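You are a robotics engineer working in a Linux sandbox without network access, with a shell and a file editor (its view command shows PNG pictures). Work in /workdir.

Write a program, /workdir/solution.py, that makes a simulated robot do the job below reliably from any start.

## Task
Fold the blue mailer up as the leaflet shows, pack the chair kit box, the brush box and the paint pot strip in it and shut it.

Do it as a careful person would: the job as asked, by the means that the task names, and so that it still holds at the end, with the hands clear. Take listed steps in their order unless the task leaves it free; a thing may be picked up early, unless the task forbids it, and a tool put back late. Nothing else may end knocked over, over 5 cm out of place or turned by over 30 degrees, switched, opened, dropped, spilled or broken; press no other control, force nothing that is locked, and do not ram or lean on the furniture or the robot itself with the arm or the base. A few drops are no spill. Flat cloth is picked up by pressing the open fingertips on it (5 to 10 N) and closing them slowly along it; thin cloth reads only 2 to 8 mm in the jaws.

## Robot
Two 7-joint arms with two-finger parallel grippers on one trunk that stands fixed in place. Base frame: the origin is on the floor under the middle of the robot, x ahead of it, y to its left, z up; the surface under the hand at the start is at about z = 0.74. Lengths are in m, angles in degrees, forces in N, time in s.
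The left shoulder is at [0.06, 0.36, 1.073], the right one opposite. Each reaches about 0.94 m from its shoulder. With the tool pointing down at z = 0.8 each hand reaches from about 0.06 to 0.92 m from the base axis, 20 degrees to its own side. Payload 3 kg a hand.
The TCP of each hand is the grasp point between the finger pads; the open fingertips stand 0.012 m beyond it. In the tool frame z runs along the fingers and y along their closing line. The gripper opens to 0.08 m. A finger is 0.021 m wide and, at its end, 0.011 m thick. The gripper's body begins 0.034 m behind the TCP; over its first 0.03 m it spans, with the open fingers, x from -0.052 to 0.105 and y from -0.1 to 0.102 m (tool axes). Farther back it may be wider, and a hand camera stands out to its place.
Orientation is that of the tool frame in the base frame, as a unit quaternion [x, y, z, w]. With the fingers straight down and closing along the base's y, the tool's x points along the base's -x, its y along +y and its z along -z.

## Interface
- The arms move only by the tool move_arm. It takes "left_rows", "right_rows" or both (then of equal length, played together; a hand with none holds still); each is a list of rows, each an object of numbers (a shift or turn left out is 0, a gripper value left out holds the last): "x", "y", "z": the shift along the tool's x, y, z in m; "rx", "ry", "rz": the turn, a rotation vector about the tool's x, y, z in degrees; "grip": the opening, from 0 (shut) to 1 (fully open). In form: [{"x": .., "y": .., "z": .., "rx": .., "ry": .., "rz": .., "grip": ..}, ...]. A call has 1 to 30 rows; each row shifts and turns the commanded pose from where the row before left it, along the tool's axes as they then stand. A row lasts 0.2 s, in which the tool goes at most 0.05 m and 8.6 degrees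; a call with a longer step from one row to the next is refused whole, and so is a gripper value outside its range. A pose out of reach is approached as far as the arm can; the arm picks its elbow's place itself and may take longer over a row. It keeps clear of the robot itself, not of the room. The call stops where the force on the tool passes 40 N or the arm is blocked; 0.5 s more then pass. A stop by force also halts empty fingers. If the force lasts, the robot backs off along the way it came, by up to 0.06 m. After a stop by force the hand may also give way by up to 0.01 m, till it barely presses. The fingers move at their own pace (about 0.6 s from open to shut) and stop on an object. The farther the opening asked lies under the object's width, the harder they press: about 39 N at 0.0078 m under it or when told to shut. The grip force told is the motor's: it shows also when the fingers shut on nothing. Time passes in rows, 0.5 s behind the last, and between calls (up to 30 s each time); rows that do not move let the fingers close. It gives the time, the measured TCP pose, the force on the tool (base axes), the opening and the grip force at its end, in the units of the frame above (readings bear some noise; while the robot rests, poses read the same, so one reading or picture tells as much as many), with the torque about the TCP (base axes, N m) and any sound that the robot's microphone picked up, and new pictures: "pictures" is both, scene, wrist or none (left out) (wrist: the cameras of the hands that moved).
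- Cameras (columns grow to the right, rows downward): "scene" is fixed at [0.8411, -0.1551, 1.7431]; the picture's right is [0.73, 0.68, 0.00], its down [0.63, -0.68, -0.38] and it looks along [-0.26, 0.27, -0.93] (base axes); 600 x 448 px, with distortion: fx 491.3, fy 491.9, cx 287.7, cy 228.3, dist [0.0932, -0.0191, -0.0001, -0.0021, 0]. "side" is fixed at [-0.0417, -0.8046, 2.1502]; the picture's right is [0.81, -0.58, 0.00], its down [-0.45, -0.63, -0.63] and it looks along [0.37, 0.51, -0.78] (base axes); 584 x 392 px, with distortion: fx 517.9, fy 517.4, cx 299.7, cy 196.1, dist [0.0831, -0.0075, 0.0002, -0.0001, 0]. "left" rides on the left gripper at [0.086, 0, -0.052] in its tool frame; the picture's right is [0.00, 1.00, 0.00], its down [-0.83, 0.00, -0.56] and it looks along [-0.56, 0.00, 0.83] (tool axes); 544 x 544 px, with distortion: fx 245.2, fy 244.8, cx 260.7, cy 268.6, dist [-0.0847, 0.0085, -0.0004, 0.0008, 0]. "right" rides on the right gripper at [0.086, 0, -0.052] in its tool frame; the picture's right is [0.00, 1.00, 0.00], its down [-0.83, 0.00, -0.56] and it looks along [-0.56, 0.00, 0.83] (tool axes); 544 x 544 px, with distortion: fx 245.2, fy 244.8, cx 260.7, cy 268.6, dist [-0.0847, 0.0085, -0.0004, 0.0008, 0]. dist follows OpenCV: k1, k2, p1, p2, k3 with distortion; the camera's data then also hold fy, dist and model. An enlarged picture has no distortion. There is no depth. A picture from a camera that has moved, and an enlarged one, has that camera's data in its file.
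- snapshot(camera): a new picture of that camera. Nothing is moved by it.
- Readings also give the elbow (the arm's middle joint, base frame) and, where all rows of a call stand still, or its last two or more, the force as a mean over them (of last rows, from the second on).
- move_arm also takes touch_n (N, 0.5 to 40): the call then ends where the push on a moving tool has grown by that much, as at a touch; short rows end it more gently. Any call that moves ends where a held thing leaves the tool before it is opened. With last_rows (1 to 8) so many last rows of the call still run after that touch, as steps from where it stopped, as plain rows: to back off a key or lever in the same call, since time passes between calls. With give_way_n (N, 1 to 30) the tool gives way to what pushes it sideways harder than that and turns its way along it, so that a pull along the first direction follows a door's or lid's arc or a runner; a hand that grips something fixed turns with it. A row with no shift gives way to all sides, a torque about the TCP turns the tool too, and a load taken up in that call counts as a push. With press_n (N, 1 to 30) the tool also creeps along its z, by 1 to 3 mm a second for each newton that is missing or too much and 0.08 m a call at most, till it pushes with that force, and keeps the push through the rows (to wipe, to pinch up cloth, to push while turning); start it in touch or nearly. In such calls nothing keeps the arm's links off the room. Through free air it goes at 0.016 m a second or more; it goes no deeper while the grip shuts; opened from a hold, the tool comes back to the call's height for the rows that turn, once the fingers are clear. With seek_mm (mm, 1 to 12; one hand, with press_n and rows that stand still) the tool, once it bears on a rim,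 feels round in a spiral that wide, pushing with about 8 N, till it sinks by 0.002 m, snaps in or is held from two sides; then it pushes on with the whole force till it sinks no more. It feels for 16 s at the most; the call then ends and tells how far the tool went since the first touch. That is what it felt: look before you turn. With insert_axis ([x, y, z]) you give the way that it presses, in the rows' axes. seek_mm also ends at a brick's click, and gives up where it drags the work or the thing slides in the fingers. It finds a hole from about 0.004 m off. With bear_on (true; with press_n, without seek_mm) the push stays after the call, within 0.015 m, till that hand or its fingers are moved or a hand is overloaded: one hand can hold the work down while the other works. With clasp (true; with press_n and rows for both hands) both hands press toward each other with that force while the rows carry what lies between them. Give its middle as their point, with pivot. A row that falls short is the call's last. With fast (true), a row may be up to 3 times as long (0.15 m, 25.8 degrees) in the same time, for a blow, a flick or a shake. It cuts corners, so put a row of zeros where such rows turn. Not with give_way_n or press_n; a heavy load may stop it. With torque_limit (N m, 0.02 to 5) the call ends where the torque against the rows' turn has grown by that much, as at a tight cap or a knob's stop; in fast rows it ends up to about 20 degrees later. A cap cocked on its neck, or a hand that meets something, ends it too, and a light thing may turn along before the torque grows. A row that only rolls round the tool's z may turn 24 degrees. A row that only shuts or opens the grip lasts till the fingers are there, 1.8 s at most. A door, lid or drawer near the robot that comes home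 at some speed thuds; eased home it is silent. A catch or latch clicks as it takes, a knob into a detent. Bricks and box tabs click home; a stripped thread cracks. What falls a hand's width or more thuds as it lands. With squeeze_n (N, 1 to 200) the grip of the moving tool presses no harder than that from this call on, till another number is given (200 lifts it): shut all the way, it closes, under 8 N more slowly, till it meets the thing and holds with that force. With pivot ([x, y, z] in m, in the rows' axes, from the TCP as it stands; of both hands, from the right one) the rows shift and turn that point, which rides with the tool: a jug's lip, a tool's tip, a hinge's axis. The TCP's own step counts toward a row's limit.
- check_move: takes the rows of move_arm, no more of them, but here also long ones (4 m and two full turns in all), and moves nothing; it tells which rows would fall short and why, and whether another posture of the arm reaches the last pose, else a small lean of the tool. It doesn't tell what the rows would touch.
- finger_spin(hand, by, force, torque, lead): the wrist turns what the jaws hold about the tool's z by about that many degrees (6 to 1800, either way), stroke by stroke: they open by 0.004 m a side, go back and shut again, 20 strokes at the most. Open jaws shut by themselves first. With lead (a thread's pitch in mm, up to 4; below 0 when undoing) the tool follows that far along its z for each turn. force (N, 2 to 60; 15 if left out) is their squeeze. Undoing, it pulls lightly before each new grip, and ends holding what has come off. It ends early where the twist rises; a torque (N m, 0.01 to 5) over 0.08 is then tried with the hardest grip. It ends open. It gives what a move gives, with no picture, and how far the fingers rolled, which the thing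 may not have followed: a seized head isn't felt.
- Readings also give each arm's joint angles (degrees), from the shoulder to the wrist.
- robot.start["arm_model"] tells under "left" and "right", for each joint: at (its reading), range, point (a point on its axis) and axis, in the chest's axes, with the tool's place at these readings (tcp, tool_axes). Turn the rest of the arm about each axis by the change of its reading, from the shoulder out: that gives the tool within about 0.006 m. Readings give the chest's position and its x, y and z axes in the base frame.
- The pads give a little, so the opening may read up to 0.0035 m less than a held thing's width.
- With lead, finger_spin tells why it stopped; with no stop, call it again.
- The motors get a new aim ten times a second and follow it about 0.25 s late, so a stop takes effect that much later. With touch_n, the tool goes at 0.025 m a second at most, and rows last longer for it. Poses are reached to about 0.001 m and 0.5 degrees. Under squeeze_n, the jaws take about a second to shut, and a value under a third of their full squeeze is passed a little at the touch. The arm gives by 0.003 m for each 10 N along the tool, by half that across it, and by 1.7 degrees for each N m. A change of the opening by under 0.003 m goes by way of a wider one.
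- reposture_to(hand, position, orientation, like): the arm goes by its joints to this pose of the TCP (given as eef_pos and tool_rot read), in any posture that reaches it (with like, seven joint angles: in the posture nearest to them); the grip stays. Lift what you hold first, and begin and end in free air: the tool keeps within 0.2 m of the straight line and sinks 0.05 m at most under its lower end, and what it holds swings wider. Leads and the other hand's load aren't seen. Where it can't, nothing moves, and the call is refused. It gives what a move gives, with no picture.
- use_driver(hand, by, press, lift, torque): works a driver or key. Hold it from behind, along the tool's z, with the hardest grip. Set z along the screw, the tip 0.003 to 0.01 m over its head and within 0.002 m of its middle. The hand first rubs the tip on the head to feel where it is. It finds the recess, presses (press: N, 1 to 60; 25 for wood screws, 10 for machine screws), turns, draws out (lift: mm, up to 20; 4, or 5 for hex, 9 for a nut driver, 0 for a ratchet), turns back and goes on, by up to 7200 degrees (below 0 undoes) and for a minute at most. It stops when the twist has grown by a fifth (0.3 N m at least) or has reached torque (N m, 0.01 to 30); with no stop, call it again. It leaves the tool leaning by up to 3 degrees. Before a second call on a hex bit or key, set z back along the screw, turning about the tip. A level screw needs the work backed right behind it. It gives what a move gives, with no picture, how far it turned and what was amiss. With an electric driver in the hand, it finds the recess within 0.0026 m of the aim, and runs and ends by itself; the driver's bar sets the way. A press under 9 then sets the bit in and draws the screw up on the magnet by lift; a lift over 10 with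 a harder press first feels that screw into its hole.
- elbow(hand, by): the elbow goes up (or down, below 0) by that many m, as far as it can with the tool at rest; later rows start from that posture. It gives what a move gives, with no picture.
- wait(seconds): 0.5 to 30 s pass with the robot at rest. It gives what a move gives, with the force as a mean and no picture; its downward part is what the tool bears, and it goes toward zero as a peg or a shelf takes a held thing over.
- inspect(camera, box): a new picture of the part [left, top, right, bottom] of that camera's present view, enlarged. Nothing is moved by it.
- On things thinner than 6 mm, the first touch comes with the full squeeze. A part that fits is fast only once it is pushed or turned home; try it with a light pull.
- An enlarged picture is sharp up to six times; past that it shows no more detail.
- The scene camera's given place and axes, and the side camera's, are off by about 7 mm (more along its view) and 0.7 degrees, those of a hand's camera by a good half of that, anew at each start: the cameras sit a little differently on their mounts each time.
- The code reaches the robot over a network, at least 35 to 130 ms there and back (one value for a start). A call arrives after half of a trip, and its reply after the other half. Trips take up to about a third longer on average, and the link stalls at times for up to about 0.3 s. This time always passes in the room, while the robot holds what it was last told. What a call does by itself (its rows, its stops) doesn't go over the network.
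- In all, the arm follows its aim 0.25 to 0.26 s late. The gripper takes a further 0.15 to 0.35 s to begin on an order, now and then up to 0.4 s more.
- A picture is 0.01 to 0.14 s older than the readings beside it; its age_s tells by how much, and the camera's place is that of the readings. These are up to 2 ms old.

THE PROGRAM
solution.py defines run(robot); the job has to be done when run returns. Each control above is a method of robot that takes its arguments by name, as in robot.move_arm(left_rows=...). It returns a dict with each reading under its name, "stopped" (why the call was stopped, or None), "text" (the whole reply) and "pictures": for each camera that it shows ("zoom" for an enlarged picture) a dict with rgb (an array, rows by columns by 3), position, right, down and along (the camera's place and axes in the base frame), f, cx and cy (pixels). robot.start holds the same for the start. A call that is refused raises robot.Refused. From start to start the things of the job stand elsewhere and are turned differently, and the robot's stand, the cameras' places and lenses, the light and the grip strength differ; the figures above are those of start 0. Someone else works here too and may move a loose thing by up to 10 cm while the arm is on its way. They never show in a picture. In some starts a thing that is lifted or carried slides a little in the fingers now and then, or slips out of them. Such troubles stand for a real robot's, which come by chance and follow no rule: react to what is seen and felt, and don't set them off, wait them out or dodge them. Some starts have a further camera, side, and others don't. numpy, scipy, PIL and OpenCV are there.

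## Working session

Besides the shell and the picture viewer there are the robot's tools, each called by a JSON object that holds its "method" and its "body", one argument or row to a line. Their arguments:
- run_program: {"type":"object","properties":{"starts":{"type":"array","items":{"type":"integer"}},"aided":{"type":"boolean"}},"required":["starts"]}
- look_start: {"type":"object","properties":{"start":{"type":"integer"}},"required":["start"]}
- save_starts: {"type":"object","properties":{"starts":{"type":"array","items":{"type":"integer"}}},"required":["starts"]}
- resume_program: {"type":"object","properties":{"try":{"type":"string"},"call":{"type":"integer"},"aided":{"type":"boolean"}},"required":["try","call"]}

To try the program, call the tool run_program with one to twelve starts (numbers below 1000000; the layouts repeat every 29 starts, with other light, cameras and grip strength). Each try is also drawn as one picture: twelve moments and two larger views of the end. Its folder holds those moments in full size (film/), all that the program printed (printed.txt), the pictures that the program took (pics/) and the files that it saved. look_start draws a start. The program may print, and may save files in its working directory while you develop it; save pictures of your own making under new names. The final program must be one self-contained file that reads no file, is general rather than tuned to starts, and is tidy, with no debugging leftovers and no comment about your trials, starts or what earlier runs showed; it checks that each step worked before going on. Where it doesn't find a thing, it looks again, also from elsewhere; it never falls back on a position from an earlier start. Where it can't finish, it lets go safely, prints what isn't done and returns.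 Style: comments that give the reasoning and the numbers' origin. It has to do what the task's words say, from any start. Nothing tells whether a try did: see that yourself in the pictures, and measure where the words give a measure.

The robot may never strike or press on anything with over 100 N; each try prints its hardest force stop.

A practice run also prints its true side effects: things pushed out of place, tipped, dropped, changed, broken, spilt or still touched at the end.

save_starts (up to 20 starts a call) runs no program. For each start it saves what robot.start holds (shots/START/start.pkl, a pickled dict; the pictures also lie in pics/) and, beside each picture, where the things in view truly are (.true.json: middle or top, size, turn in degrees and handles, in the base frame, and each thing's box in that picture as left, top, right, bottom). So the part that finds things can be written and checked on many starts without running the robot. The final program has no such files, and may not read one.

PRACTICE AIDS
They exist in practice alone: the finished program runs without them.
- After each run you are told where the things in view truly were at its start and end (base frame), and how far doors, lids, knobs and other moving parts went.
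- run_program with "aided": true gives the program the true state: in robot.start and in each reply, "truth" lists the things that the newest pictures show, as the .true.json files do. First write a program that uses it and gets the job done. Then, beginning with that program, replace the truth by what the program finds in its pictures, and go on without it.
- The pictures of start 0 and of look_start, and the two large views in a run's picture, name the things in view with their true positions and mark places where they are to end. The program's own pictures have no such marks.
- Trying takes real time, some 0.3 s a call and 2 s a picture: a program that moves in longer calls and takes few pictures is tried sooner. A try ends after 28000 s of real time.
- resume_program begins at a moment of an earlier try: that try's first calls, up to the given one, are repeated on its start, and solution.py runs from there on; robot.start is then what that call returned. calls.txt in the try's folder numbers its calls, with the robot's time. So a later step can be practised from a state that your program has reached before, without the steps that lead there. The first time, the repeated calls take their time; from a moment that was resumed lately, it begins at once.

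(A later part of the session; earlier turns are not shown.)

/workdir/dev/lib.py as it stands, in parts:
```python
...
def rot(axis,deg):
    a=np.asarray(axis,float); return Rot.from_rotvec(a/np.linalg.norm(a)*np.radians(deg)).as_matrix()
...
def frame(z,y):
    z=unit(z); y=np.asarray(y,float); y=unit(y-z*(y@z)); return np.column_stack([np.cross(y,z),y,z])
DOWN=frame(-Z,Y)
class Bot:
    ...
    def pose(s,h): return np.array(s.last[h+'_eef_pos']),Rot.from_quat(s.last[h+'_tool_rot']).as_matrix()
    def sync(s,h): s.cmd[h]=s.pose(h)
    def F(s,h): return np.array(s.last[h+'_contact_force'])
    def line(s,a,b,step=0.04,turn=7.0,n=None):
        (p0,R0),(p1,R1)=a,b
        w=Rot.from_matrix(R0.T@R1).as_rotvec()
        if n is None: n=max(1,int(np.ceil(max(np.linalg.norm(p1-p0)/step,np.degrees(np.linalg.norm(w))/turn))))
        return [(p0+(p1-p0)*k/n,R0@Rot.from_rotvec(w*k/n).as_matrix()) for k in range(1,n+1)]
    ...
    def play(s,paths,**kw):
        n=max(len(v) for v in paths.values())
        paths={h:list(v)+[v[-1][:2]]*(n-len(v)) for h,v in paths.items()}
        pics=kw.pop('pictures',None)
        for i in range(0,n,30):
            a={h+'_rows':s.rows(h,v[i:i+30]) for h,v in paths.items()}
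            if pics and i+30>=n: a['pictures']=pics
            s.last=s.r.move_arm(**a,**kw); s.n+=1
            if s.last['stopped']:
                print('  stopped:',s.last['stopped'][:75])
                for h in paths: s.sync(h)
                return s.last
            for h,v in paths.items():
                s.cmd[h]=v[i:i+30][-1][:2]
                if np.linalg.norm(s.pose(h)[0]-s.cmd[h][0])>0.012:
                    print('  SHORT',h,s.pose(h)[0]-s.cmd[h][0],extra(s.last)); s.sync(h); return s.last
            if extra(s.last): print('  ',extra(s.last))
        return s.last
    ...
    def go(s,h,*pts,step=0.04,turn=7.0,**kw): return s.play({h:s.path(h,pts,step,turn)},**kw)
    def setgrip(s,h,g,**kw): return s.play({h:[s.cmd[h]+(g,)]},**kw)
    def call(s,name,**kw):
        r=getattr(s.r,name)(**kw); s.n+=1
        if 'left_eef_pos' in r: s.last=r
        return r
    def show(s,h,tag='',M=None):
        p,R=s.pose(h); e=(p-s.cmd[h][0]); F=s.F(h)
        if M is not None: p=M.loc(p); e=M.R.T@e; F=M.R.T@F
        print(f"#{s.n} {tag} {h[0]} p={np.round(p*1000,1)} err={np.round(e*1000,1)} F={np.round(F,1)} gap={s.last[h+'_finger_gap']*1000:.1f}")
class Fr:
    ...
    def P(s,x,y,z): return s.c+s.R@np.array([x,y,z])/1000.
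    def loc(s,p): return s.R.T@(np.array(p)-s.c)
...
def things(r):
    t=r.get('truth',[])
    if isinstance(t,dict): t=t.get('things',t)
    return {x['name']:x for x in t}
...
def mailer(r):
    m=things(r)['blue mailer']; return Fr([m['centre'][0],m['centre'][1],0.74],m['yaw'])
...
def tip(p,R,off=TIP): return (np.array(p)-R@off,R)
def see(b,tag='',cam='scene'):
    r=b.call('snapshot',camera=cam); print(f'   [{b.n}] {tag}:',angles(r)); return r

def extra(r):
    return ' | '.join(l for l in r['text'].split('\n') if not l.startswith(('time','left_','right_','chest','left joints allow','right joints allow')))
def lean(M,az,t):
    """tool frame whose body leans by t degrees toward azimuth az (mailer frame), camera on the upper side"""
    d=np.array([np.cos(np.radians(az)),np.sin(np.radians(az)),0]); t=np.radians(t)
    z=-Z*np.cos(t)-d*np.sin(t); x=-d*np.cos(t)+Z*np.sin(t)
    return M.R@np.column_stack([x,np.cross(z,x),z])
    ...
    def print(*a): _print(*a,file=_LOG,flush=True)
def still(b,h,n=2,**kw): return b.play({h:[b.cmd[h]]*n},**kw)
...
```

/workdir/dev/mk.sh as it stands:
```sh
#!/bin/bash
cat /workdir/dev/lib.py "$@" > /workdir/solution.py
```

```bash
cd /workdir; dev/lg
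```

```text
/workdir/runs/010_start25
#3 press l p=[-121.8   -0.1   18.2] err=[0. 0. 0.] F=[ 1.6 -6.9 26.7] gap=72.5
TRIAL 4 0.2 6
  stopped: stopped in row 8 (right hand): the force on the tool changed by as much as 
z0 1.138972447117159
#7 y -119 r p=[ 39.2 -79.6  15.8] err=[-0.8  0.3 -0.1] F=[ 1.1 -0.1  0.3] gap=79.9
#9 y -118.3 r p=[ 39.8 -79.1  16.1] err=[-0.2  0.2  0.2] F=[-0.4  0.4  0.4] gap=79.9
#11 y -117.6 r p=[ 38.9 -78.8  16. ] err=[-1.1 -0.2  0.1] F=[ 0.3 -2.1 -0.1] gap=79.9
#13 y -116.89999999999999 r p=[ 39.  -78.7  16.1] err=[-1.  -0.8  0.2] F=[-0.4 -1.4  0. ] gap=79.9
#15 y -116.19999999999999 r p=[ 38.7 -77.7  16.5] err=[-1.3 -0.6  0.6] F=[ 0.7 -3.2  0. ] gap=79.9
#17 y -115.49999999999999 r p=[ 39.5 -77.6  16.6] err=[-0.5 -1.1  0.7] F=[-1.4 -2.9 -0.4] gap=79.9
#19 y -114.79999999999998 r p=[ 39.3 -76.8  17. ] err=[-0.7 -1.1  1.1] F=[ 0.7 -3.   0.3] gap=79.9
#21 y -114.09999999999998 r p=[ 39.7 -76.7  16.3] err=[-0.3 -1.7  0.4] F=[ 0.2 -3.9  1.2] gap=79.9
#23 y -113.39999999999998 r p=[ 39.5 -76.3  16.3] err=[-0.5 -1.9  0.4] F=[-0.3 -3.4 -0.5] gap=79.9
#25 y -112.69999999999997 r p=[ 39.2 -75.1  16.2] err=[-0.8 -1.5  0.3] F=[ 0.1 -5.2 -0.2] gap=79.9
#27 y -111.99999999999997 r p=[ 39.5 -74.5  16.2] err=[-0.5 -1.6  0.3] F=[ 1.  -5.8 -0.3] gap=79.9
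#29 y -111.29999999999997 r p=[ 39.6 -74.4  16.2] err=[-0.4 -2.2  0.3] F=[ 0.4 -5.   0.7] gap=79.9
#30 z 1 r p=[ 39.3 -73.7  17.1] err=[-0.7 -2.1  0.2] F=[-0.1 -6.1  0.4] gap=79.9
#31 z 2 r p=[ 39.  -73.3  17.1] err=[-1.  -1.8 -0.8] F=[ 0.5 -7.1  1. ] gap=79.9
#32 z 4 r p=[ 40.1 -70.1  21. ] err=[0.1 1.3 1.1] F=[ 0.9 -0.5  0.5] gap=79.9
#33 z 8 r p=[ 39.4 -70.1  25.2] err=[-0.6  0.9  1.3] F=[-0.3 -1.1 -0.1] gap=79.9
#34 z 14 r p=[ 40.4 -69.7  30.4] err=[0.4 0.3 0.5] F=[ 0.2 -0.4 -0.5] gap=79.9
   [35] : FW=1 LWT=1 | [0.601, 0.073, 0.742] yaw -97.0 tilt 0
TRIAL 2.5 0.0 6
  stopped: stopped in row 9 (right hand): the force on the tool changed by as much as 
z0 0.1666458464042453
#40 y -119 r p=[ 40.4 -80.3  14.5] err=[ 0.4 -0.7  0.6] F=[0.2 0.7 0. ] gap=79.9
#42 y -118.3 r p=[ 39.9 -79.1  14.8] err=[-0.1 -0.3  0.9] F=[0.2 0.2 0.5] gap=79.9
#44 y -117.6 r p=[ 39.8 -77.9  14.5] err=[-0.2  0.2  0.6] F=[-0.  -0.6  0.9] gap=79.9
#46 y -116.89999999999999 r p=[ 40.2 -77.2  15. ] err=[0.2 0.3 1.1] F=[-0.3 -0.4  0. ] gap=79.9
#48 y -116.19999999999999 r p=[ 40.7 -76.7  14.1] err=[0.7 0.1 0.2] F=[-0.1  0.9  1.1] gap=79.9
#50 y -115.49999999999999 r p=[ 40.2 -76.   14.5] err=[0.2 0.  0.6] F=[0.1 0.3 0. ] gap=79.9
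#52 y -114.79999999999998 r p=[ 40.  -75.4  14.4] err=[-0.  -0.   0.5] F=[ 0.5 -0.6 -0.5] gap=79.9
#54 y -114.09999999999998 r p=[ 40.4 -74.8  14.1] err=[ 0.4 -0.1  0.2] F=[-0.8 -0.2  0.4] gap=79.9
#56 y -113.39999999999998 r p=[ 40.3 -74.   14.3] err=[ 0.3 -0.   0.4] F=[-1.3 -0.2  1.5] gap=79.9
#58 y -112.69999999999997 r p=[ 40.5 -73.7  14.3] err=[ 0.5 -0.4  0.4] F=[ 0.8 -1.4 -0.5] gap=79.9
#60 y -111.99999999999997 r p=[ 40.6 -73.5  14.1] err=[ 0.6 -0.9  0.2] F=[-0.1 -4.2 -0.1] gap=79.9
#62 y -111.29999999999997 r p=[ 40.7 -73.3  14.1] err=[ 0.7 -1.5  0.2] F=[ 0.7 -4.3 -0.4] gap=79.9
#63 z 1 r p=[ 40.7 -73.2  14.6] err=[ 0.7 -2.1 -0.3] F=[ 0.6 -3.7  0.1] gap=79.9
#64 z 2 r p=[ 40.5 -72.9  16.1] err=[ 0.5 -1.7  0.2] F=[ 0.  -4.1 -0.7] gap=79.9
#65 z 4 r p=[ 40.7 -72.6  17. ] err=[ 0.7 -1.6 -0.9] F=[ 1.3 -4.9 -1.7] gap=79.9
#66 z 8 r p=[ 40.6 -72.7  21.1] err=[ 0.6 -2.1 -0.8] F=[ 1.3 -4.4 -0.1] gap=79.9
#67 z 14 r p=[ 40.3 -71.7  26.5] err=[ 0.3 -2.  -1.4] F=[ 1.1 -6.7 -0.9] gap=79.9
   [68] : FW=6 LBE=3 LFE=3 LLW=3 LOW=4 LWT=1 | [0.602, 0.074, 0.747] yaw -97.0 tilt 3
#70 th 45 r p=[ 41.1 -56.3  51.2] err=[ 1.1 -2.7 -2.5] F=[ 3.7 -8.4 -1.1] gap=79.9
   [71] held: BW=1 FW=18 LBE=8 LFE=6 LLW=4 LOW=8 LWT=1 | [0.612, 0.075, 0.754] yaw -93.0 tilt 8
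   [73] free: FW=3 LFE=1 LLW=1 LWT=1 | [0.612, 0.074, 0.742] yaw -93.0 tilt 0
#74 th 60 r p=[ 40.8 -36.1  54.5] err=[0.8 0.6 0.8] F=[ 0.2  0.2 -0.2] gap=79.9
   [75] held: FW=3 LFE=1 LWT=1 | [0.612, 0.075, 0.742] yaw -93.0 tilt 0
   [77] free: FW=3 LFE=1 LLW=1 LWT=1 | [0.612, 0.075, 0.742] yaw -93.0 tilt 0
#78 th 75 r p=[ 39.8 -24.6  54.9] err=[-0.2 -0.3  1.2] F=[-0.7  0.3 -0.2] gap=79.9
   [79] held: FW=3 LFE=1 LWT=1 | [0.612, 0.075, 0.742] yaw -94.0 tilt 0
   [81] free: FW=3 LFE=1 LLW=1 LWT=1 | [0.612, 0.075, 0.742] yaw -94.0 tilt 0
#82 th 90 r p=[ 40.  -15.1  54.9] err=[-0.  -1.6  1.2] F=[-0.9  0.1  0.6] gap=79.9
   [83] held: FW=3 LWT=1 | [0.612, 0.075, 0.742] yaw -94.0 tilt 0
   [85] free: FW=3 LLW=1 LWT=1 | [0.611, 0.075, 0.742] yaw -94.0 tilt 0
#86 th 105 r p=[40.5 -6.8 44.5] err=[ 0.5 -1.2  0.8] F=[0.5 0.2 0.2] gap=79.9
   [87] held: FW=3 LWT=1 | [0.611, 0.075, 0.742] yaw -94.0 tilt 0
   [89] free: FW=3 LLW=1 LWT=1 | [0.611, 0.075, 0.742] yaw -94.0 tilt 0
#90 th 120 r p=[39.2  3.2 44.9] err=[-0.8 -0.6  1.2] F=[0.7 0.3 0.1] gap=79.9
   [91] held: FW=3 LWT=1 | [0.611, 0.075, 0.742] yaw -94.0 tilt 0
   [93] free: FW=3 LLW=1 LWT=1 | [0.611, 0.075, 0.742] yaw -94.0 tilt 0
   [95] 10 s: FW=3 LLW=1 LWT=1 | [0.611, 0.075, 0.742] yaw -94.0 tilt 0
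```

```bash
cd /workdir; cat > dev/e4.py <<'EOF'
def run(robot):
    b=Bot(robot); M=mailer(robot.start); h='right'
    b.go('left',((0.5,0.45,1.05),DOWN))
    def Rt(t): return M.R@rot(X,-t)@frame(-Z,-Y)     # tool +y is the outer (front) finger; t>0 raises it
    piv=np.array([0,-0.049,0.012]); x=40
    b.go(h,tip(M.P(x,-29.7,60),Rt(-2),piv)+(1,)); b.go(h,tip(M.P(x,-29.7,8),Rt(-2),piv)); still(b,h); b.show(h,'',M)
    b.go(h,tip(M.P(x,-29.7,-5),Rt(-2),piv),step=0.001,touch_n=3); b.show(h,'touch',M)
    z0=M.loc(b.pose(h)[0]+Rt(-2)@piv)[2]*1000; print('z0',z0)
    b.go(h,tip(M.P(x,-29.7,z0-4),Rt(-2),piv),step=0.002); b.show(h,'press',M); print(b.last[h+'_torque'])
    b.setgrip(h,0,squeeze_n=5); still(b,h,3); b.show(h,'squeeze',M); print(b.last[h+'_grasp_force']); see(b)
    for t in (2,6,12,20,30):
        b.go(h,tip(M.P(x,-29.7,z0-4),Rt(t),piv),turn=2); b.show(h,f't {t}',M); r=see(b)
    b.call('snapshot',camera='right')
    b.setgrip(h,1); b.show(h,'open',M); see(b)
    p,R=b.cmd[h]; b.go(h,(p+M.R@np.array([0,-0.01,0.005]),R),(p+M.R@np.array([0,-0.02,0.06]),R)); r=see(b,'free')
    b.call('wait',seconds=10); r=see(b,'10 s')
    for target in (60,90,110,120,130):
        T=things(r); M=mailer(r); th=T['blue mailer front wall']['now']
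        def at(th,rad,a=None):
            t=np.radians(th); return (M.P(x,-51.5-rad*np.cos(t),1.5+rad*np.sin(t)),Rt((th if a is None else a)-90))
        a=max(th,52)
        p,R=at(th,58,a)
        b.go(h,(p-0.04*R[:,2],R,0.45)); b.go(h,(p,R),step=0.01); b.show(h,'round',M); see(b)
        b.play({h:[(q[0],q[1],0) for q in b.line(b.cmd[h],at(a,58),n=4)]},squeeze_n=15); still(b,h,3); b.show(h,'pinch',M); see(b)
        b.go(h,*[at(t,58) for t in np.linspace(a,target,8)[1:]],turn=4); b.show(h,f'to {target}',M); print(b.last[h+'_torque']); see(b,'held')
        b.setgrip(h,0.8); p,R=b.cmd[h]; b.go(h,(p-0.05*R[:,2],R)); r=see(b,'free')
    b.call('wait',seconds=10); r=see(b,'10 s')
    b.call('wait',seconds=30); r=see(b,'40 s')
EOF
dev/mk.sh dev/e4.py
```

```text
(no output)
```

{"method": "run_program", "body": {
  "starts": [25],
  "aided": true
}}

```text
start 25: the program ran to its end; ended at 147 s after 85 calls; force stops 5, the hardest at 62 N; side effects: none; picture: runs/011_start25/film.png
truly, at the start (base frame, m): blue mailer middle [0.596, 0.073, 0.741], turned -99.0 degrees; chair kit box middle [0.525, -0.408, 0.76], turned -6.0 degrees; blue mailer inside top [0.6, 0.073, 0.743], turned -99.0 degrees; brush box middle [0.534, -0.324, 0.76], turned -6.0 degrees; paint pot strip middle [0.542, -0.249, 0.76], turned -6.0 degrees; blue mailer left back ear middle [0.694, 0.167, 0.741], turned to 0.0 degrees (shut 90.0, open 0.0); blue mailer left outer wall middle [0.614, 0.194, 0.741], turned to -0.0 degrees (shut 90.0, open 0.0); blue mailer back wall middle [0.68, 0.061, 0.741], turned to -0.0 degrees (shut 90.0, open 0.0); blue mailer left wall top middle [0.619, 0.231, 0.741], turned to -0.0 degrees (shut 90.0, open 0.0); blue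 mailer left front ear middle [0.529, 0.192, 0.741], turned to -0.0 degrees (shut 90.0, open 0.0); blue mailer left inner wall middle [0.625, 0.266, 0.741], turned to -0.0 degrees (shut 90.0, open 0.0); blue mailer left lid wing middle [0.777, 0.149, 0.741], turned to 0.0 degrees (shut 90.0, open 0.0); blue mailer front wall middle [0.512, 0.086, 0.741], turned to 0.0 degrees (shut 90.0, open 0.0); blue mailer lid middle [0.762, 0.048, 0.741], turned to -0.0 degrees (shut 90.0, open 0.0); blue mailer right back ear middle [0.662, -0.045, 0.741], turned to 0.0 degrees (shut 90.0, open 0.0); blue mailer right outer wall middle [0.578, -0.047, 0.741], turned to -0.0 degrees (shut 90.0, open 0.0)
truly, at the end (base frame, m): blue mailer middle [0.592, 0.076, 0.742], turned -99.0 degrees; chair kit box middle [0.525, -0.408, 0.76], turned -6.0 degrees; blue mailer inside top [0.596, 0.075, 0.743], turned -99.0 degrees; brush box middle [0.534, -0.324, 0.76], turned -6.0 degrees; paint pot strip middle [0.542, -0.249, 0.76], turned -6.0 degrees; blue mailer back wall middle [0.676, 0.063, 0.742], turned to -0.0 degrees (shut 90.0, open 0.0); blue mailer right outer wall middle [0.573, -0.044, 0.742], turned to 0.2 degrees (shut 90.0, open 0.0); blue mailer right back ear middle [0.658, -0.044, 0.742], turned to 0.0 degrees (shut 90.0, open 0.0); blue mailer front wall middle [0.509, 0.089, 0.742], turned to 1.1 degrees (shut 90.0, open 0.0); blue mailer right wall top middle [0.567, -0.081, 0.742], turned to -0.0 degrees (shut 90.0, open 0.0); blue mailer right front ear middle [0.493, -0.017, 0.742], turned to 0.0 degrees (shut 90.0, open 0.0); blue mailer lid middle [0.758, 0.049, 0.742], turned to -0.0 degrees (shut 90.0, open 0.0); blue mailer right inner wall middle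 [0.561, -0.116, 0.742], turned to -0.0 degrees (shut 90.0, open 0.0); blue mailer left back ear middle [0.692, 0.169, 0.742], turned to 0.0 degrees (shut 90.0, open 0.0); blue mailer left outer wall middle [0.611, 0.196, 0.742], turned to 0.2 degrees (shut 90.0, open 0.0); blue mailer right lid wing middle [0.742, -0.051, 0.742], turned to 0.0 degrees (shut 90.0, open 0.0)
truly, parts that move: blue mailer left back ear turns from 90 (shut) to 0 (open) degrees: 0 at the start, 0 to 0 on the way, 0 at the end; blue mailer left outer wall turns from 90 (shut) to 0 (open) degrees: -0 at the start, -0 to 0.2 on the way, 0.2 at the end; blue mailer back wall turns from 90 (shut) to 0 (open) degrees: -0 at the start, -0 to -0 on the way, -0 at the end; blue mailer left wall top turns from 90 (shut) to 0 (open) degrees: -0 at the start, -0 to -0 on the way, -0 at the end; blue mailer left front ear turns from 90 (shut) to 0 (open) degrees: -0 at the start, -0 to -0 on the way, 0 at the end; blue mailer left inner wall turns from 90 (shut) to 0 (open) degrees: -0 at the start, -0 to -0 on the way, -0 at the end; blue mailer left lid wing turns from 90 (shut) to 0 (open) degrees: 0 at the start, 0 to 0 on the way, 0 at the end; blue mailer front wall turns from 90 (shut) to 0 (open) degrees: 0 at the start, 0 to 1.2 on the way, 1.1 at the end
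```

```bash
cd /workdir; dev/lg
```

```text
/workdir/runs/011_start25
#4  r p=[ 40.3 -79.8  18.4] err=[ 0.3 -0.7  0.1] F=[ 0.  -0.3 -0.8] gap=79.9
  stopped: stopped in row 8 (right hand): the force on the tool changed by as much as 
#5 touch r p=[ 40.5 -79.7  13.8] err=[0. 0. 0.] F=[-0.5  0.1  0.3] gap=79.9
z0 3.5173854141934413
#6 press r p=[ 39.8 -78.9  13.7] err=[-0.2  0.1  3.9] F=[ 3.9 -2.4  9. ] gap=79.9
[-0.03, 0.06, 0.03]
#8 squeeze r p=[ 39.4 -79.3  13.6] err=[-0.6 -0.2  3.8] F=[-0.3 -2.6  9.1] gap=76.7
3.9
   [9] : | [0.597, 0.074, 0.741] yaw -99.0 tilt 0
#10 t 2 r p=[ 40.1 -77.2  16. ] err=[0.1 1.1 2.8] F=[2.1 1.4 3.7] gap=65.5
   [11] : FW=1 | [0.596, 0.074, 0.741] yaw -99.0 tilt 0
#12 t 6 r p=[ 40.  -77.   18.1] err=[0.  0.2 1.5] F=[0.4 1.  3.4] gap=48.5
   [13] : FW=1 | [0.591, 0.075, 0.741] yaw -99.0 tilt 0
#14 t 12 r p=[ 40.  -75.3  21.8] err=[-0.  -0.1  0.4] F=[0.2 1.1 0. ] gap=27.2
   [15] : FW=1 | [0.589, 0.076, 0.742] yaw -99.0 tilt 0
#16 t 20 r p=[ 40.2 -71.6  28.2] err=[0.2 0.  0.6] F=[-0.6 -0.5  0.6] gap=0.9
   [17] : FW=1 | [0.589, 0.076, 0.742] yaw -99.0 tilt 0
#18 t 30 r p=[ 39.6 -65.8  35. ] err=[-0.4  0.3  0.6] F=[-0.3  0.2  0.1] gap=0.9
   [19] : FW=1 | [0.589, 0.076, 0.742] yaw -99.0 tilt 0
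#21 open r p=[ 39.  -65.4  37.6] err=[-1.   0.7  3.2] F=[-0.7 -2.2  7.7] gap=79.0
   [22] : FW=1 | [0.593, 0.076, 0.741] yaw -99.0 tilt 0
   [24] free: FW=1 | [0.592, 0.076, 0.742] yaw -99.0 tilt 0
   [26] 10 s: FW=1 | [0.592, 0.076, 0.742] yaw -99.0 tilt 0
  stopped: stopped in row 4 (right hand): the force on the tool passed its limit at 56
#28 round r p=[  39.  -127.9   26.9] err=[0. 0. 0.] F=[ 0.9 -3.1  4.4] gap=36.8
   [29] : FW=1 | [0.592, 0.076, 0.742] yaw -99.0 tilt 0
   stops so far: 1, the hardest at 56 N
   stops so far: 1, the hardest at 56 N
#31 pinch r p=[ 39.7 -86.2  46.7] err=[-0.3  1.1 -0.5] F=[ 0.3 -0.2  0.2] gap=0.2
   [32] : FW=1 | [0.592, 0.076, 0.742] yaw -99.0 tilt 0
   stops so far: 1, the hardest at 56 N
#33 to 60 r p=[ 40.  -80.   51.5] err=[ 0.   0.5 -0.2] F=[ 1.1 -0.1  0.4] gap=0.2
[0.0, 0.0, 0.0]
   [34] held: FW=1 | [0.592, 0.076, 0.742] yaw -99.0 tilt 0
   stops so far: 1, the hardest at 56 N
   stops so far: 1, the hardest at 56 N
   [37] free: FW=1 | [0.592, 0.076, 0.742] yaw -99.0 tilt 0
   stops so far: 1, the hardest at 56 N
  stopped: stopped in row 4 (right hand): the force on the tool passed its limit at 46
#39 round r p=[  41.  -126.5   27.1] err=[0. 0. 0.] F=[ 3.2 -0.3  4.6] gap=35.5
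   [40] : FW=1 | [0.592, 0.076, 0.742] yaw -99.0 tilt 0
   stops so far: 2, the hardest at 56 N
   stops so far: 2, the hardest at 56 N
#42 pinch r p=[ 38.8 -87.1  47.7] err=[-1.2  0.1  0.5] F=[ 1.4 -0.4 -0.3] gap=0.2
   [43] : FW=1 | [0.592, 0.076, 0.742] yaw -99.0 tilt 0
   stops so far: 2, the hardest at 56 N
#44 to 90 r p=[ 39.  -52.5  60. ] err=[-1.  -1.   0.5] F=[-0.1 -0.  -0.3] gap=0.2
[0.0, 0.03, 0.01]
   [45] held: FW=1 | [0.592, 0.076, 0.742] yaw -99.0 tilt 0
   stops so far: 2, the hardest at 56 N
   stops so far: 2, the hardest at 56 N
   [48] free: FW=1 | [0.592, 0.076, 0.742] yaw -99.0 tilt 0
   stops so far: 2, the hardest at 56 N
  stopped: stopped in row 3 (right hand): the force on the tool passed its limit at 40
#50 round r p=[  39.4 -130.7   25.9] err=[0. 0. 0.] F=[ 0.8 -0.7  1.8] gap=35.9
   [51] : FW=1 | [0.592, 0.076, 0.742] yaw -99.0 tilt 0
   stops so far: 3, the hardest at 56 N
   stops so far: 3, the hardest at 56 N
#53 pinch r p=[ 40.4 -87.8  46.8] err=[ 0.4 -0.5 -0.4] F=[-0.1 -0.8  0.2] gap=0.0
   [54] : FW=1 | [0.592, 0.076, 0.742] yaw -99.0 tilt 0
   stops so far: 3, the hardest at 56 N
#55 to 110 r p=[ 39.3 -31.3  56.1] err=[-0.7  0.3  0.1] F=[ 0.2  0.2 -0.6] gap=0.0
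[0.02, -0.03, -0.01]
   [56] held: FW=1 | [0.592, 0.076, 0.742] yaw -99.0 tilt 0
   stops so far: 3, the hardest at 56 N
   stops so far: 3, the hardest at 56 N
   [59] free: FW=1 | [0.592, 0.076, 0.742] yaw -99.0 tilt 0
   stops so far: 3, the hardest at 56 N
  stopped: stopped in row 4 (right hand): the force on the tool passed its limit at 62
#61 round r p=[  40.2 -127.5   27.3] err=[0. 0. 0.] F=[0.9 0.3 1.2] gap=38.3
   [62] : FW=1 | [0.592, 0.076, 0.742] yaw -99.0 tilt 0
   stops so far: 4, the hardest at 62 N
   stops so far: 4, the hardest at 62 N
#64 pinch r p=[ 39.5 -87.8  47.2] err=[-0.5 -0.6 -0. ] F=[-0.1  0.4 -0.5] gap=0.0
   [65] : FW=1 | [0.592, 0.076, 0.742] yaw -99.0 tilt 0
   stops so far: 4, the hardest at 62 N
#66 to 120 r p=[ 39.8 -22.9  52.6] err=[-0.2 -0.4  0.9] F=[-0.4 -0.3 -0.5] gap=0.0
[-0.02, -0.04, 0.0]
   [67] held: FW=1 | [0.592, 0.076, 0.742] yaw -99.0 tilt 0
   stops so far: 4, the hardest at 62 N
   stops so far: 4, the hardest at 62 N
   [70] free: FW=1 | [0.592, 0.076, 0.742] yaw -99.0 tilt 0
   stops so far: 4, the hardest at 62 N
  stopped: stopped in row 4 (right hand): the force on the tool passed its limit at 46
#72 round r p=[  39.  -130.1   25.5] err=[0. 0. 0.] F=[ 1.8 -2.   2. ] gap=35.6
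   [73] : FW=1 | [0.592, 0.076, 0.742] yaw -99.0 tilt 0
   stops so far: 5, the hardest at 62 N
   stops so far: 5, the hardest at 62 N
#75 pinch r p=[ 39.5 -85.8  48.3] err=[-0.5  1.4  1.1] F=[-0.1 -0.1  0.3] gap=0.0
   [76] : FW=1 | [0.592, 0.076, 0.742] yaw -99.0 tilt 0
   stops so far: 5, the hardest at 62 N
#77 to 130 r p=[ 39.3 -13.4  46.9] err=[-0.7  0.8  1. ] F=[0.4 0.2 0.5] gap=0.0
[0.01, -0.02, 0.01]
   [78] held: FW=1 | [0.592, 0.076, 0.742] yaw -99.0 tilt 0
   stops so far: 5, the hardest at 62 N
   stops so far: 5, the hardest at 62 N
   [81] free: FW=1 | [0.592, 0.076, 0.742] yaw -99.0 tilt 0
   [83] 10 s: FW=1 | [0.592, 0.076, 0.742] yaw -99.0 tilt 0
   [85] 40 s: FW=1 | [0.592, 0.076, 0.742] yaw -99.0 tilt 0
```

```bash
cd /workdir; sed -i "s/'left joints allow','right joints allow'/'left joints allow','right joints allow','stops so far'/" dev/lib.py
python3 - <<'EOF'
s=open('/workdir/dev/lib.py').read()
s=s.replace("""                for h in paths: s.sync(h)
                return s.last""","""                for h in paths: s.sync(h)
                if 'passed its limit' in s.last['stopped']: raise RuntimeError('force stop')
                return s.last""")
s+='''
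def ang(r,n): return things(r).get('blue mailer '+n,{'now':np.nan})['now']
'''
open('/workdir/dev/lib.py','w').write(s)
EOF
cat > dev/e4.py <<'EOF'
def run(robot):
    b=Bot(robot); M=mailer(robot.start); h='right'
    b.go('left',((0.5,0.45,1.05),DOWN))
    def Rt(t): return M.R@rot(X,-t)@frame(-Z,-Y)     # tool +y is the outer (front) finger; t>0 raises it
    b.go(h,tip(M.P(0,0,60),Rt(0))+(1,)); b.go(h,tip(M.P(0,0,8),Rt(0))); b.go(h,tip(M.P(0,0,-2),Rt(0)),step=0.003); still(b,h,4); b.show(h,'press',M)
    for k in (2,4,8,12):
        b.go(h,tip(M.P(0,k,-2),Rt(0)),step=0.001); b.show(h,'drag',M)
    see(b); b.go(h,tip(M.P(0,12,20),Rt(0))); r=see(b)
    piv=np.array([0,-0.049,0.012]); x=40
    for press,sq,turn in [(8,5,1),(8,10,1),(8,10,4)]:
        M=mailer(r); print('TRIAL',press,sq,turn)
        b.go(h,tip(M.P(x,-29.7,20),Rt(-2),piv)+(1,)); b.go(h,tip(M.P(x,-29.7,8),Rt(-2),piv)); still(b,h)
        b.go(h,tip(M.P(x,-29.7,3.3-press),Rt(-2),piv),step=0.003); b.show(h,'press',M); print(b.last[h+'_torque'])
        b.setgrip(h,0,squeeze_n=sq); still(b,h,3); b.show(h,'squeeze',M); print(b.last[h+'_grasp_force'],b.last[h+'_torque'])
        for t in ((-1,0,1,2,4,6,12,20,28) if turn==1 else (12,20,28)):
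            b.go(h,tip(M.P(x,-29.7,3.3-press),Rt(t),piv),turn=turn); b.show(h,f't {t}',M); print(b.last[h+'_grasp_force'],b.last[h+'_torque'])
            if b.last[h+'_finger_gap']<0.066: break
            if t>=2: r=see(b)
        r=see(b)
        p,R=b.cmd[h]; b.go(h,(p+0.012*Z,R,1),(p+M.R@np.array([0,-0.005,0.06]),R),step=0.01); r=see(b,'free')
        if ang(r,'front wall')>10: break
    b.call('wait',seconds=10); r=see(b,'10 s')
EOF
dev/mk.sh dev/e4.py
```

```text
(no output)
```

{"method": "run_program", "body": {
  "starts": [25],
  "aided": true
}}

```text
start 25: the program crashed; ended at 59 s after 47 calls; force stops 1, the hardest at 40 N; side effects: mailer is still touched; picture: runs/012_start25/film.png
truly, at the start (base frame, m): blue mailer middle [0.596, 0.073, 0.741], turned -99.0 degrees; chair kit box middle [0.525, -0.408, 0.76], turned -6.0 degrees; blue mailer inside top [0.6, 0.073, 0.743], turned -99.0 degrees; brush box middle [0.534, -0.324, 0.76], turned -6.0 degrees; paint pot strip middle [0.542, -0.249, 0.76], turned -6.0 degrees; blue mailer left back ear middle [0.694, 0.167, 0.741], turned to 0.0 degrees (shut 90.0, open 0.0); blue mailer left outer wall middle [0.614, 0.194, 0.741], turned to -0.0 degrees (shut 90.0, open 0.0); blue mailer back wall middle [0.68, 0.061, 0.741], turned to -0.0 degrees (shut 90.0, open 0.0); blue mailer left wall top middle [0.619, 0.231, 0.741], turned to -0.0 degrees (shut 90.0, open 0.0); blue mailer left front ear middle [0.529, 0.192, 0.741], turned to -0.0 degrees (shut 90.0, open 0.0); blue mailer left inner wall middle [0.625, 0.266, 0.741], turned to -0.0 degrees (shut 90.0, open 0.0); blue mailer left lid wing middle [0.777, 0.149, 0.741], turned to 0.0 degrees (shut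 90.0, open 0.0); blue mailer front wall middle [0.512, 0.086, 0.741], turned to 0.0 degrees (shut 90.0, open 0.0); blue mailer lid middle [0.762, 0.048, 0.741], turned to -0.0 degrees (shut 90.0, open 0.0); blue mailer right back ear middle [0.662, -0.045, 0.741], turned to 0.0 degrees (shut 90.0, open 0.0); blue mailer right outer wall middle [0.578, -0.047, 0.741], turned to -0.0 degrees (shut 90.0, open 0.0)
truly, at the end (base frame, m): blue mailer middle [0.607, 0.075, 0.741], turned -99.0 degrees; chair kit box middle [0.525, -0.408, 0.76], turned -6.0 degrees; blue mailer inside top [0.611, 0.075, 0.743], turned -99.0 degrees; brush box middle [0.534, -0.324, 0.76], turned -6.0 degrees; paint pot strip middle [0.542, -0.249, 0.76], turned -6.0 degrees; blue mailer front wall middle [0.524, 0.089, 0.742], turned to 0.0 degrees (shut 90.0, open 0.0); blue mailer right front ear middle [0.508, -0.018, 0.742], turned to 0.1 degrees (shut 90.0, open 0.0); blue mailer right outer wall middle [0.588, -0.045, 0.742], turned to 0.1 degrees (shut 90.0, open 0.0); blue mailer left front ear middle [0.542, 0.195, 0.742], turned to 0.0 degrees (shut 90.0, open 0.0); blue mailer right wall top middle [0.583, -0.081, 0.742], turned to -0.0 degrees (shut 90.0, open 0.0); blue mailer back wall middle [0.692, 0.062, 0.742], turned to 0.0 degrees (shut 90.0, open 0.0); blue mailer right inner wall middle [0.577, -0.117, 0.742], turned to 0.0 degrees (shut 90.0, open 0.0); blue mailer left outer wall middle [0.627, 0.196, 0.742], turned to 0.2 degrees (shut 90.0, open 0.0); blue mailer right back ear middle [0.673, -0.044, 0.742], turned to 0.1 degrees (shut 90.0, open 0.0); blue mailer left wall top middle [0.632, 0.232, 0.742], turned to -0.0 degrees (shut 90.0, open 0.0); blue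 mailer left back ear middle [0.707, 0.169, 0.742], turned to 0.4 degrees (shut 90.0, open 0.0)
truly, parts that move: blue mailer left back ear turns from 90 (shut) to 0 (open) degrees: 0 at the start, 0 to 0.4 on the way, 0.4 at the end; blue mailer left outer wall turns from 90 (shut) to 0 (open) degrees: -0 at the start, -0 to 0.2 on the way, 0.2 at the end; blue mailer back wall turns from 90 (shut) to 0 (open) degrees: -0 at the start, -0 to -0 on the way, 0 at the end; blue mailer left wall top turns from 90 (shut) to 0 (open) degrees: -0 at the start, -0 to -0 on the way, -0 at the end; blue mailer left front ear turns from 90 (shut) to 0 (open) degrees: -0 at the start, -0 to -0 on the way, 0 at the end; blue mailer left inner wall turns from 90 (shut) to 0 (open) degrees: -0 at the start, -0 to -0 on the way, -0 at the end; blue mailer left lid wing turns from 90 (shut) to 0 (open) degrees: 0 at the start, 0 to 0 on the way, 0 at the end; blue mailer front wall turns from 90 (shut) to 0 (open) degrees: 0 at the start, 0 to 7.8 on the way, 0 at the end
Traceback (most recent call last):
  File "solution.py", line 135, in run
    b.go(h,tip(M.P(x,-29.7,3.3-press),Rt(t),piv),turn=turn); b.show(h,f't {t}',M); print(b.last[h+'_grasp_force'],b.last[h+'_torque'])
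    ~~~~^^^^^^^^^^^^^^^^^^^^^^^^^^^^^^^^^^^^^^^^^^^^^^^^^^^
  File "solution.py", line 60, in go
    def go(s,h,*pts,step=0.04,turn=7.0,**kw): return s.play({h:s.path(h,pts,step,turn)},**kw)
                                                     ~~~~~~^^^^^^^^^^^^^^^^^^^^^^^^^^^^^^^^^^
  File "solution.py", line 45, in play
    if 'passed its limit' in s.last['stopped']: raise RuntimeError('force stop')
                                                ^^^^^^^^^^^^^^^^^^^^^^^^^^^^^^^^
RuntimeError: force stop
```

```bash
cd /workdir; dev/lg
```

```text
/workdir/runs/012_start25
#5 press r p=[-0.1 -0.7 14.9] err=[-0.1 -0.7  4.9] F=[ 3.4 -2.7 10.2] gap=79.9
#6 drag r p=[-1.1  1.2 15. ] err=[-1.1 -0.8  5. ] F=[ 2.2 -4.4 11.1] gap=79.4
#7 drag r p=[-1.1  3.7 15. ] err=[-1.1 -0.3  5. ] F=[-0.7 -4.5 10.6] gap=79.7
#8 drag r p=[-1.2  7.7 15.1] err=[-1.2 -0.3  5.1] F=[ 0.7 -3.8 11.1] gap=79.7
#9 drag r p=[-1.4 10.6 14.8] err=[-1.4 -1.4  4.8] F=[-0.3 -4.5 11.5] gap=79.7
   [10] : | [0.603, 0.074, 0.741] yaw -99.0 tilt 0
   [12] : | [0.603, 0.074, 0.742] yaw -99.0 tilt 0
TRIAL 8 5 1
#16 press r p=[ 40.  -80.3  13.4] err=[-0.  -1.2  7.8] F=[ 6.6 -6.5 18.7] gap=79.7
[-0.02, 0.36, 0.06]
#18 squeeze r p=[ 39.3 -79.7  13.6] err=[-0.7 -0.7  8. ] F=[ 5.8 -4.7 16.3] gap=79.0
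4.5 [-0.06, 0.19, 0.18]
#19 t -1 r p=[ 38.7 -78.5  13.6] err=[-1.3  0.4  7.2] F=[ 3.1 -2.1 13.5] gap=77.8
6.3 [-0.09, -0.25, -0.02]
#20 t 0 r p=[ 38.3 -78.   14. ] err=[-1.7  0.7  6.7] F=[ 2.7 -2.1 12.6] gap=77.3
5.1 [-0.12, -0.49, -0.07]
#21 t 1 r p=[ 38.1 -77.9  14.5] err=[-1.9  0.6  6.3] F=[ 0.1 -1.3 11.8] gap=77.2
5.0 [-0.17, -0.44, 0.04]
#22 t 2 r p=[ 38.2 -77.6  15.4] err=[-1.8  0.7  6.4] F=[-0.5  0.2 10. ] gap=77.2
4.9 [-0.13, -0.46, -0.04]
   [23] : FW=3 | [0.605, 0.075, 0.741] yaw -99.0 tilt 0
#24 t 4 r p=[ 38.5 -77.2  16.7] err=[-1.5  0.5  6. ] F=[ 2.  -0.8 11.3] gap=76.6
4.9 [-0.09, -0.54, -0.05]
   [25] : FW=5 | [0.605, 0.075, 0.741] yaw -99.0 tilt 0
#26 t 6 r p=[ 38.4 -74.7  18.1] err=[-1.6  2.5  5.7] F=[-1.   4.   9.7] gap=67.4
1.6 [-0.06, -0.43, 0.0]
   [27] : | [0.602, 0.075, 0.741] yaw -99.0 tilt 0
#28 t 12 r p=[ 39.4 -73.   20.5] err=[-0.6  2.1  3.3] F=[0.3 2.8 5.3] gap=41.6
0.1 [-0.03, -0.14, 0.0]
   [29] : | [0.594, 0.076, 0.741] yaw -99.0 tilt 0
   [31] free: | [0.601, 0.076, 0.742] yaw -99.0 tilt 0
TRIAL 8 10 1
#35 press r p=[ 39.1 -79.6  13.3] err=[-0.9 -0.5  7.7] F=[ 3.5 -6.9 17.4] gap=80.2
[-0.06, 0.25, 0.0]
#37 squeeze r p=[ 38.4 -80.3  13.4] err=[-1.6 -1.2  7.8] F=[ 5.3 -6.1 16.9] gap=74.9
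8.3 [-0.07, 0.19, 0.21]
#38 t -1 r p=[ 38.  -79.4  13.5] err=[-2.  -0.5  7.1] F=[ 1.5 -3.4 12.8] gap=73.2
8.4 [-0.12, -0.41, -0.06]
#39 t 0 r p=[ 38.  -79.2  13.9] err=[-2.  -0.5  6.6] F=[ 0.9 -3.8 11.8] gap=73.1
8.6 [-0.15, -0.38, -0.03]
#40 t 1 r p=[ 38.2 -79.   14.8] err=[-1.8 -0.5  6.6] F=[ 2.2 -2.9 12.1] gap=73.0
7.8 [-0.17, -0.39, -0.06]
#41 t 2 r p=[ 38.2 -78.2  15.8] err=[-1.8  0.1  6.8] F=[-0.5 -2.  10. ] gap=71.4
8.3 [-0.08, -0.43, -0.01]
   [42] : FW=3 | [0.605, 0.076, 0.741] yaw -99.0 tilt 0
#43 t 4 r p=[ 38.  -77.6  16.8] err=[-2.   0.1  6.1] F=[ 0.5 -3.1 10.2] gap=71.3
7.9 [-0.11, -0.47, 0.01]
   [44] : FW=6 | [0.605, 0.076, 0.741] yaw -99.0 tilt 0
#45 t 6 r p=[ 38.2 -77.6  18.4] err=[-1.8 -0.4  6. ] F=[-1.  -1.7  7.9] gap=69.8
7.9 [-0.13, -0.41, -0.04]
   [46] : FW=8 | [0.605, 0.076, 0.741] yaw -99.0 tilt 0
  stopped: stopped in row 3 (right hand): the force on the tool passed its limit at 40
```

```bash
cd /workdir; cat > dev/e5.py <<'EOF'
def run(robot):
    b=Bot(robot); M=mailer(robot.start); h='right'
    b.go('left',((0.4,0.55,1.1),DOWN))
    V=np.array([(x,y,z) for x,z in [(-55,-34),(-55,-210),(125,-34),(125,-100),(55,-210)] for y in(-106,106)]+[(0,0,16)])/1000.
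    V[[4,5,6,7,8,9],1]*=0.4
    def probe(R,tag,g=None):
        low=-(V@R.T)[:,2].min()
        c=M.P(0,0,3)
        b.go(h,(b.cmd[h][0]+0.03*Z,b.cmd[h][1]),(c+(low+0.03)*Z,R)+((g,) if g is not None else ()),(c+(low+0.002)*Z,R)); 
        b.go(h,(c-0.005*Z,R),step=0.002,touch_n=4); still(b,h,2)
        p,Rm=b.pose(h); d=Rm.T@(-Z)
        print(tag,'dir',np.round(d,3),'h',round((p[2]-0.743)*1000,1),'F',b.F(h))
    b.go(h,(M.P(0,0,150),lean(M,0,0),0))
    for t in (0,10,20,30,40,45,50,55,60,70): probe(lean(M,0,t),f'lean {t}')
    b.go(h,(M.P(0,0,150),lean(M,0,0),0))
    for t in (15,20,25,30,40): probe(lean(M,0,-t),f'camdown {t}')
    b.go(h,(M.P(0,0,150),M.T(-Z,-X),0))
    for t in (-40,-30,-20,-10,-5,5,10,20,30): probe(M.R@rot(Y,t)@frame(-Z,-X),f'roll {t}')
EOF
dev/mk.sh dev/e5.py
```

```text
(no output)
```

{"method": "run_program", "body": {
  "starts": [25],
  "aided": true
}}

```text
start 25: the program crashed; ended at 25 s after 15 calls; force stops 1, the hardest at 40 N; side effects: none; picture: runs/013_start25/film.png
truly, at the start (base frame, m): blue mailer middle [0.596, 0.073, 0.741], turned -99.0 degrees; chair kit box middle [0.525, -0.408, 0.76], turned -6.0 degrees; blue mailer inside top [0.6, 0.073, 0.743], turned -99.0 degrees; brush box middle [0.534, -0.324, 0.76], turned -6.0 degrees; paint pot strip middle [0.542, -0.249, 0.76], turned -6.0 degrees; blue mailer left back ear middle [0.694, 0.167, 0.741], turned to 0.0 degrees (shut 90.0, open 0.0); blue mailer left outer wall middle [0.614, 0.194, 0.741], turned to -0.0 degrees (shut 90.0, open 0.0); blue mailer back wall middle [0.68, 0.061, 0.741], turned to -0.0 degrees (shut 90.0, open 0.0); blue mailer left wall top middle [0.619, 0.231, 0.741], turned to -0.0 degrees (shut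 90.0, open 0.0); blue mailer left front ear middle [0.529, 0.192, 0.741], turned to -0.0 degrees (shut 90.0, open 0.0); blue mailer left inner wall middle [0.625, 0.266, 0.741], turned to -0.0 degrees (shut 90.0, open 0.0); blue mailer left lid wing middle [0.777, 0.149, 0.741], turned to 0.0 degrees (shut 90.0, open 0.0); blue mailer front wall middle [0.512, 0.086, 0.741], turned to 0.0 degrees (shut 90.0, open 0.0); blue mailer lid middle [0.762, 0.048, 0.741], turned to -0.0 degrees (shut 90.0, open 0.0); blue mailer right back ear middle [0.662, -0.045, 0.741], turned to 0.0 degrees (shut 90.0, open 0.0); blue mailer right outer wall middle [0.578, -0.047, 0.741], turned to -0.0 degrees (shut 90.0, open 0.0)
truly, at the end (base frame, m): blue mailer middle [0.597, 0.074, 0.741], turned -99.0 degrees; chair kit box middle [0.525, -0.408, 0.76], turned -6.0 degrees; blue mailer inside top [0.601, 0.074, 0.743], turned -99.0 degrees; brush box middle [0.534, -0.324, 0.76], turned -6.0 degrees; paint pot strip middle [0.542, -0.249, 0.76], turned -6.0 degrees; blue mailer front wall middle [0.513, 0.087, 0.742], turned to 0.0 degrees (shut 90.0, open 0.0); blue mailer back wall middle [0.681, 0.061, 0.741], turned to -0.0 degrees (shut 90.0, open 0.0); blue mailer right outer wall middle [0.579, -0.046, 0.742], turned to 0.0 degrees (shut 90.0, open 0.0); blue mailer left outer wall middle [0.615, 0.195, 0.742], turned to 0.0 degrees (shut 90.0, open 0.0); blue mailer right front ear middle [0.498, -0.02, 0.742], turned to 0.0 degrees (shut 90.0, open 0.0); blue mailer right back ear middle [0.663, -0.045, 0.742], turned to 0.0 degrees (shut 90.0, open 0.0); blue mailer left front ear middle [0.53, 0.193, 0.742], turned to 0.0 degrees (shut 90.0, open 0.0); blue mailer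 left back ear middle [0.695, 0.168, 0.742], turned to 0.0 degrees (shut 90.0, open 0.0); blue mailer right wall top middle [0.573, -0.083, 0.742], turned to -0.0 degrees (shut 90.0, open 0.0); blue mailer left wall top middle [0.621, 0.231, 0.742], turned to -0.0 degrees (shut 90.0, open 0.0); blue mailer lid middle [0.763, 0.049, 0.742], turned to 0.0 degrees (shut 90.0, open 0.0)
truly, parts that move: blue mailer left back ear turns from 90 (shut) to 0 (open) degrees: 0 at the start, 0 to 0 on the way, 0 at the end; blue mailer left outer wall turns from 90 (shut) to 0 (open) degrees: -0 at the start, -0 to -0 on the way, 0 at the end; blue mailer back wall turns from 90 (shut) to 0 (open) degrees: -0 at the start, -0 to -0 on the way, -0 at the end; blue mailer left wall top turns from 90 (shut) to 0 (open) degrees: -0 at the start, -0 to -0 on the way, -0 at the end; blue mailer left front ear turns from 90 (shut) to 0 (open) degrees: -0 at the start, -0 to -0 on the way, 0 at the end; blue mailer left inner wall turns from 90 (shut) to 0 (open) degrees: -0 at the start, -0 to -0 on the way, -0 at the end; blue mailer left lid wing turns from 90 (shut) to 0 (open) degrees: 0 at the start, 0 to 0 on the way, 0 at the end; blue mailer front wall turns from 90 (shut) to 0 (open) degrees: 0 at the start, 0 to 0 on the way, 0 at the end
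Traceback (most recent call last):
  File "solution.py", line 133, in run
    for t in (0,10,20,30,40,45,50,55,60,70): probe(lean(M,0,t),f'lean {t}')
                                             ~~~~~^^^^^^^^^^^^^^^^^^^^^^^^^
  File "solution.py", line 128, in probe
    b.go(h,(b.cmd[h][0]+0.03*Z,b.cmd[h][1]),(c+(low+0.03)*Z,R)+((g,) if g is not None else ()),(c+(low+0.002)*Z,R));
    ~~~~^^^^^^^^^^^^^^^^^^^^^^^^^^^^^^^^^^^^^^^^^^^^^^^^^^^^^^^^^^^^^^^^^^^^^^^^^^^^^^^^^^^^^^^^^^^^^^^^^^^^^^^^^^^
  File "solution.py", line 60, in go
    def go(s,h,*pts,step=0.04,turn=7.0,**kw): return s.play({h:s.path(h,pts,step,turn)},**kw)
                                                     ~~~~~~^^^^^^^^^^^^^^^^^^^^^^^^^^^^^^^^^^
  File "solution.py", line 45, in play
    if 'passed its limit' in s.last['stopped']: raise RuntimeError('force stop')
                                                ^^^^^^^^^^^^^^^^^^^^^^^^^^^^^^^^
RuntimeError: force stop
```

```bash
cd /workdir; dev/lg | grep -v stopped
```

```text
/workdir/runs/013_start25
lean 0 dir [0. 0. 1.] h 12.0 F [-0.3  0.1  1. ]
lean 10 dir [-0.172  0.002  0.985] h 13.7 F [ 0.8  0.9 -0.3]
lean 20 dir [-0.346 -0.     0.938] h 15.0 F [-0.4 -0.2  0.2]
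lean 30 dir [-0.501 -0.003  0.865] h 15.6 F [ 0.3 -0.1  0.3]
```

```bash
cd /workdir; sed -i 's/+\[(0,0,16)\])/+[(x,y,13) for x in(-11,11) for y in(-14,14)])/; s/(c+(low+0.002)\*Z,R)); /(c+(low+0.004)*Z,R),step=0.025)/; s/for t in (0,10,20,30,40,45,50,55,60,70)/for t in (40,45,50,55,60,70)/' dev/e5.py; dev/mk.sh dev/e5.py
```

```text
(no output)
```

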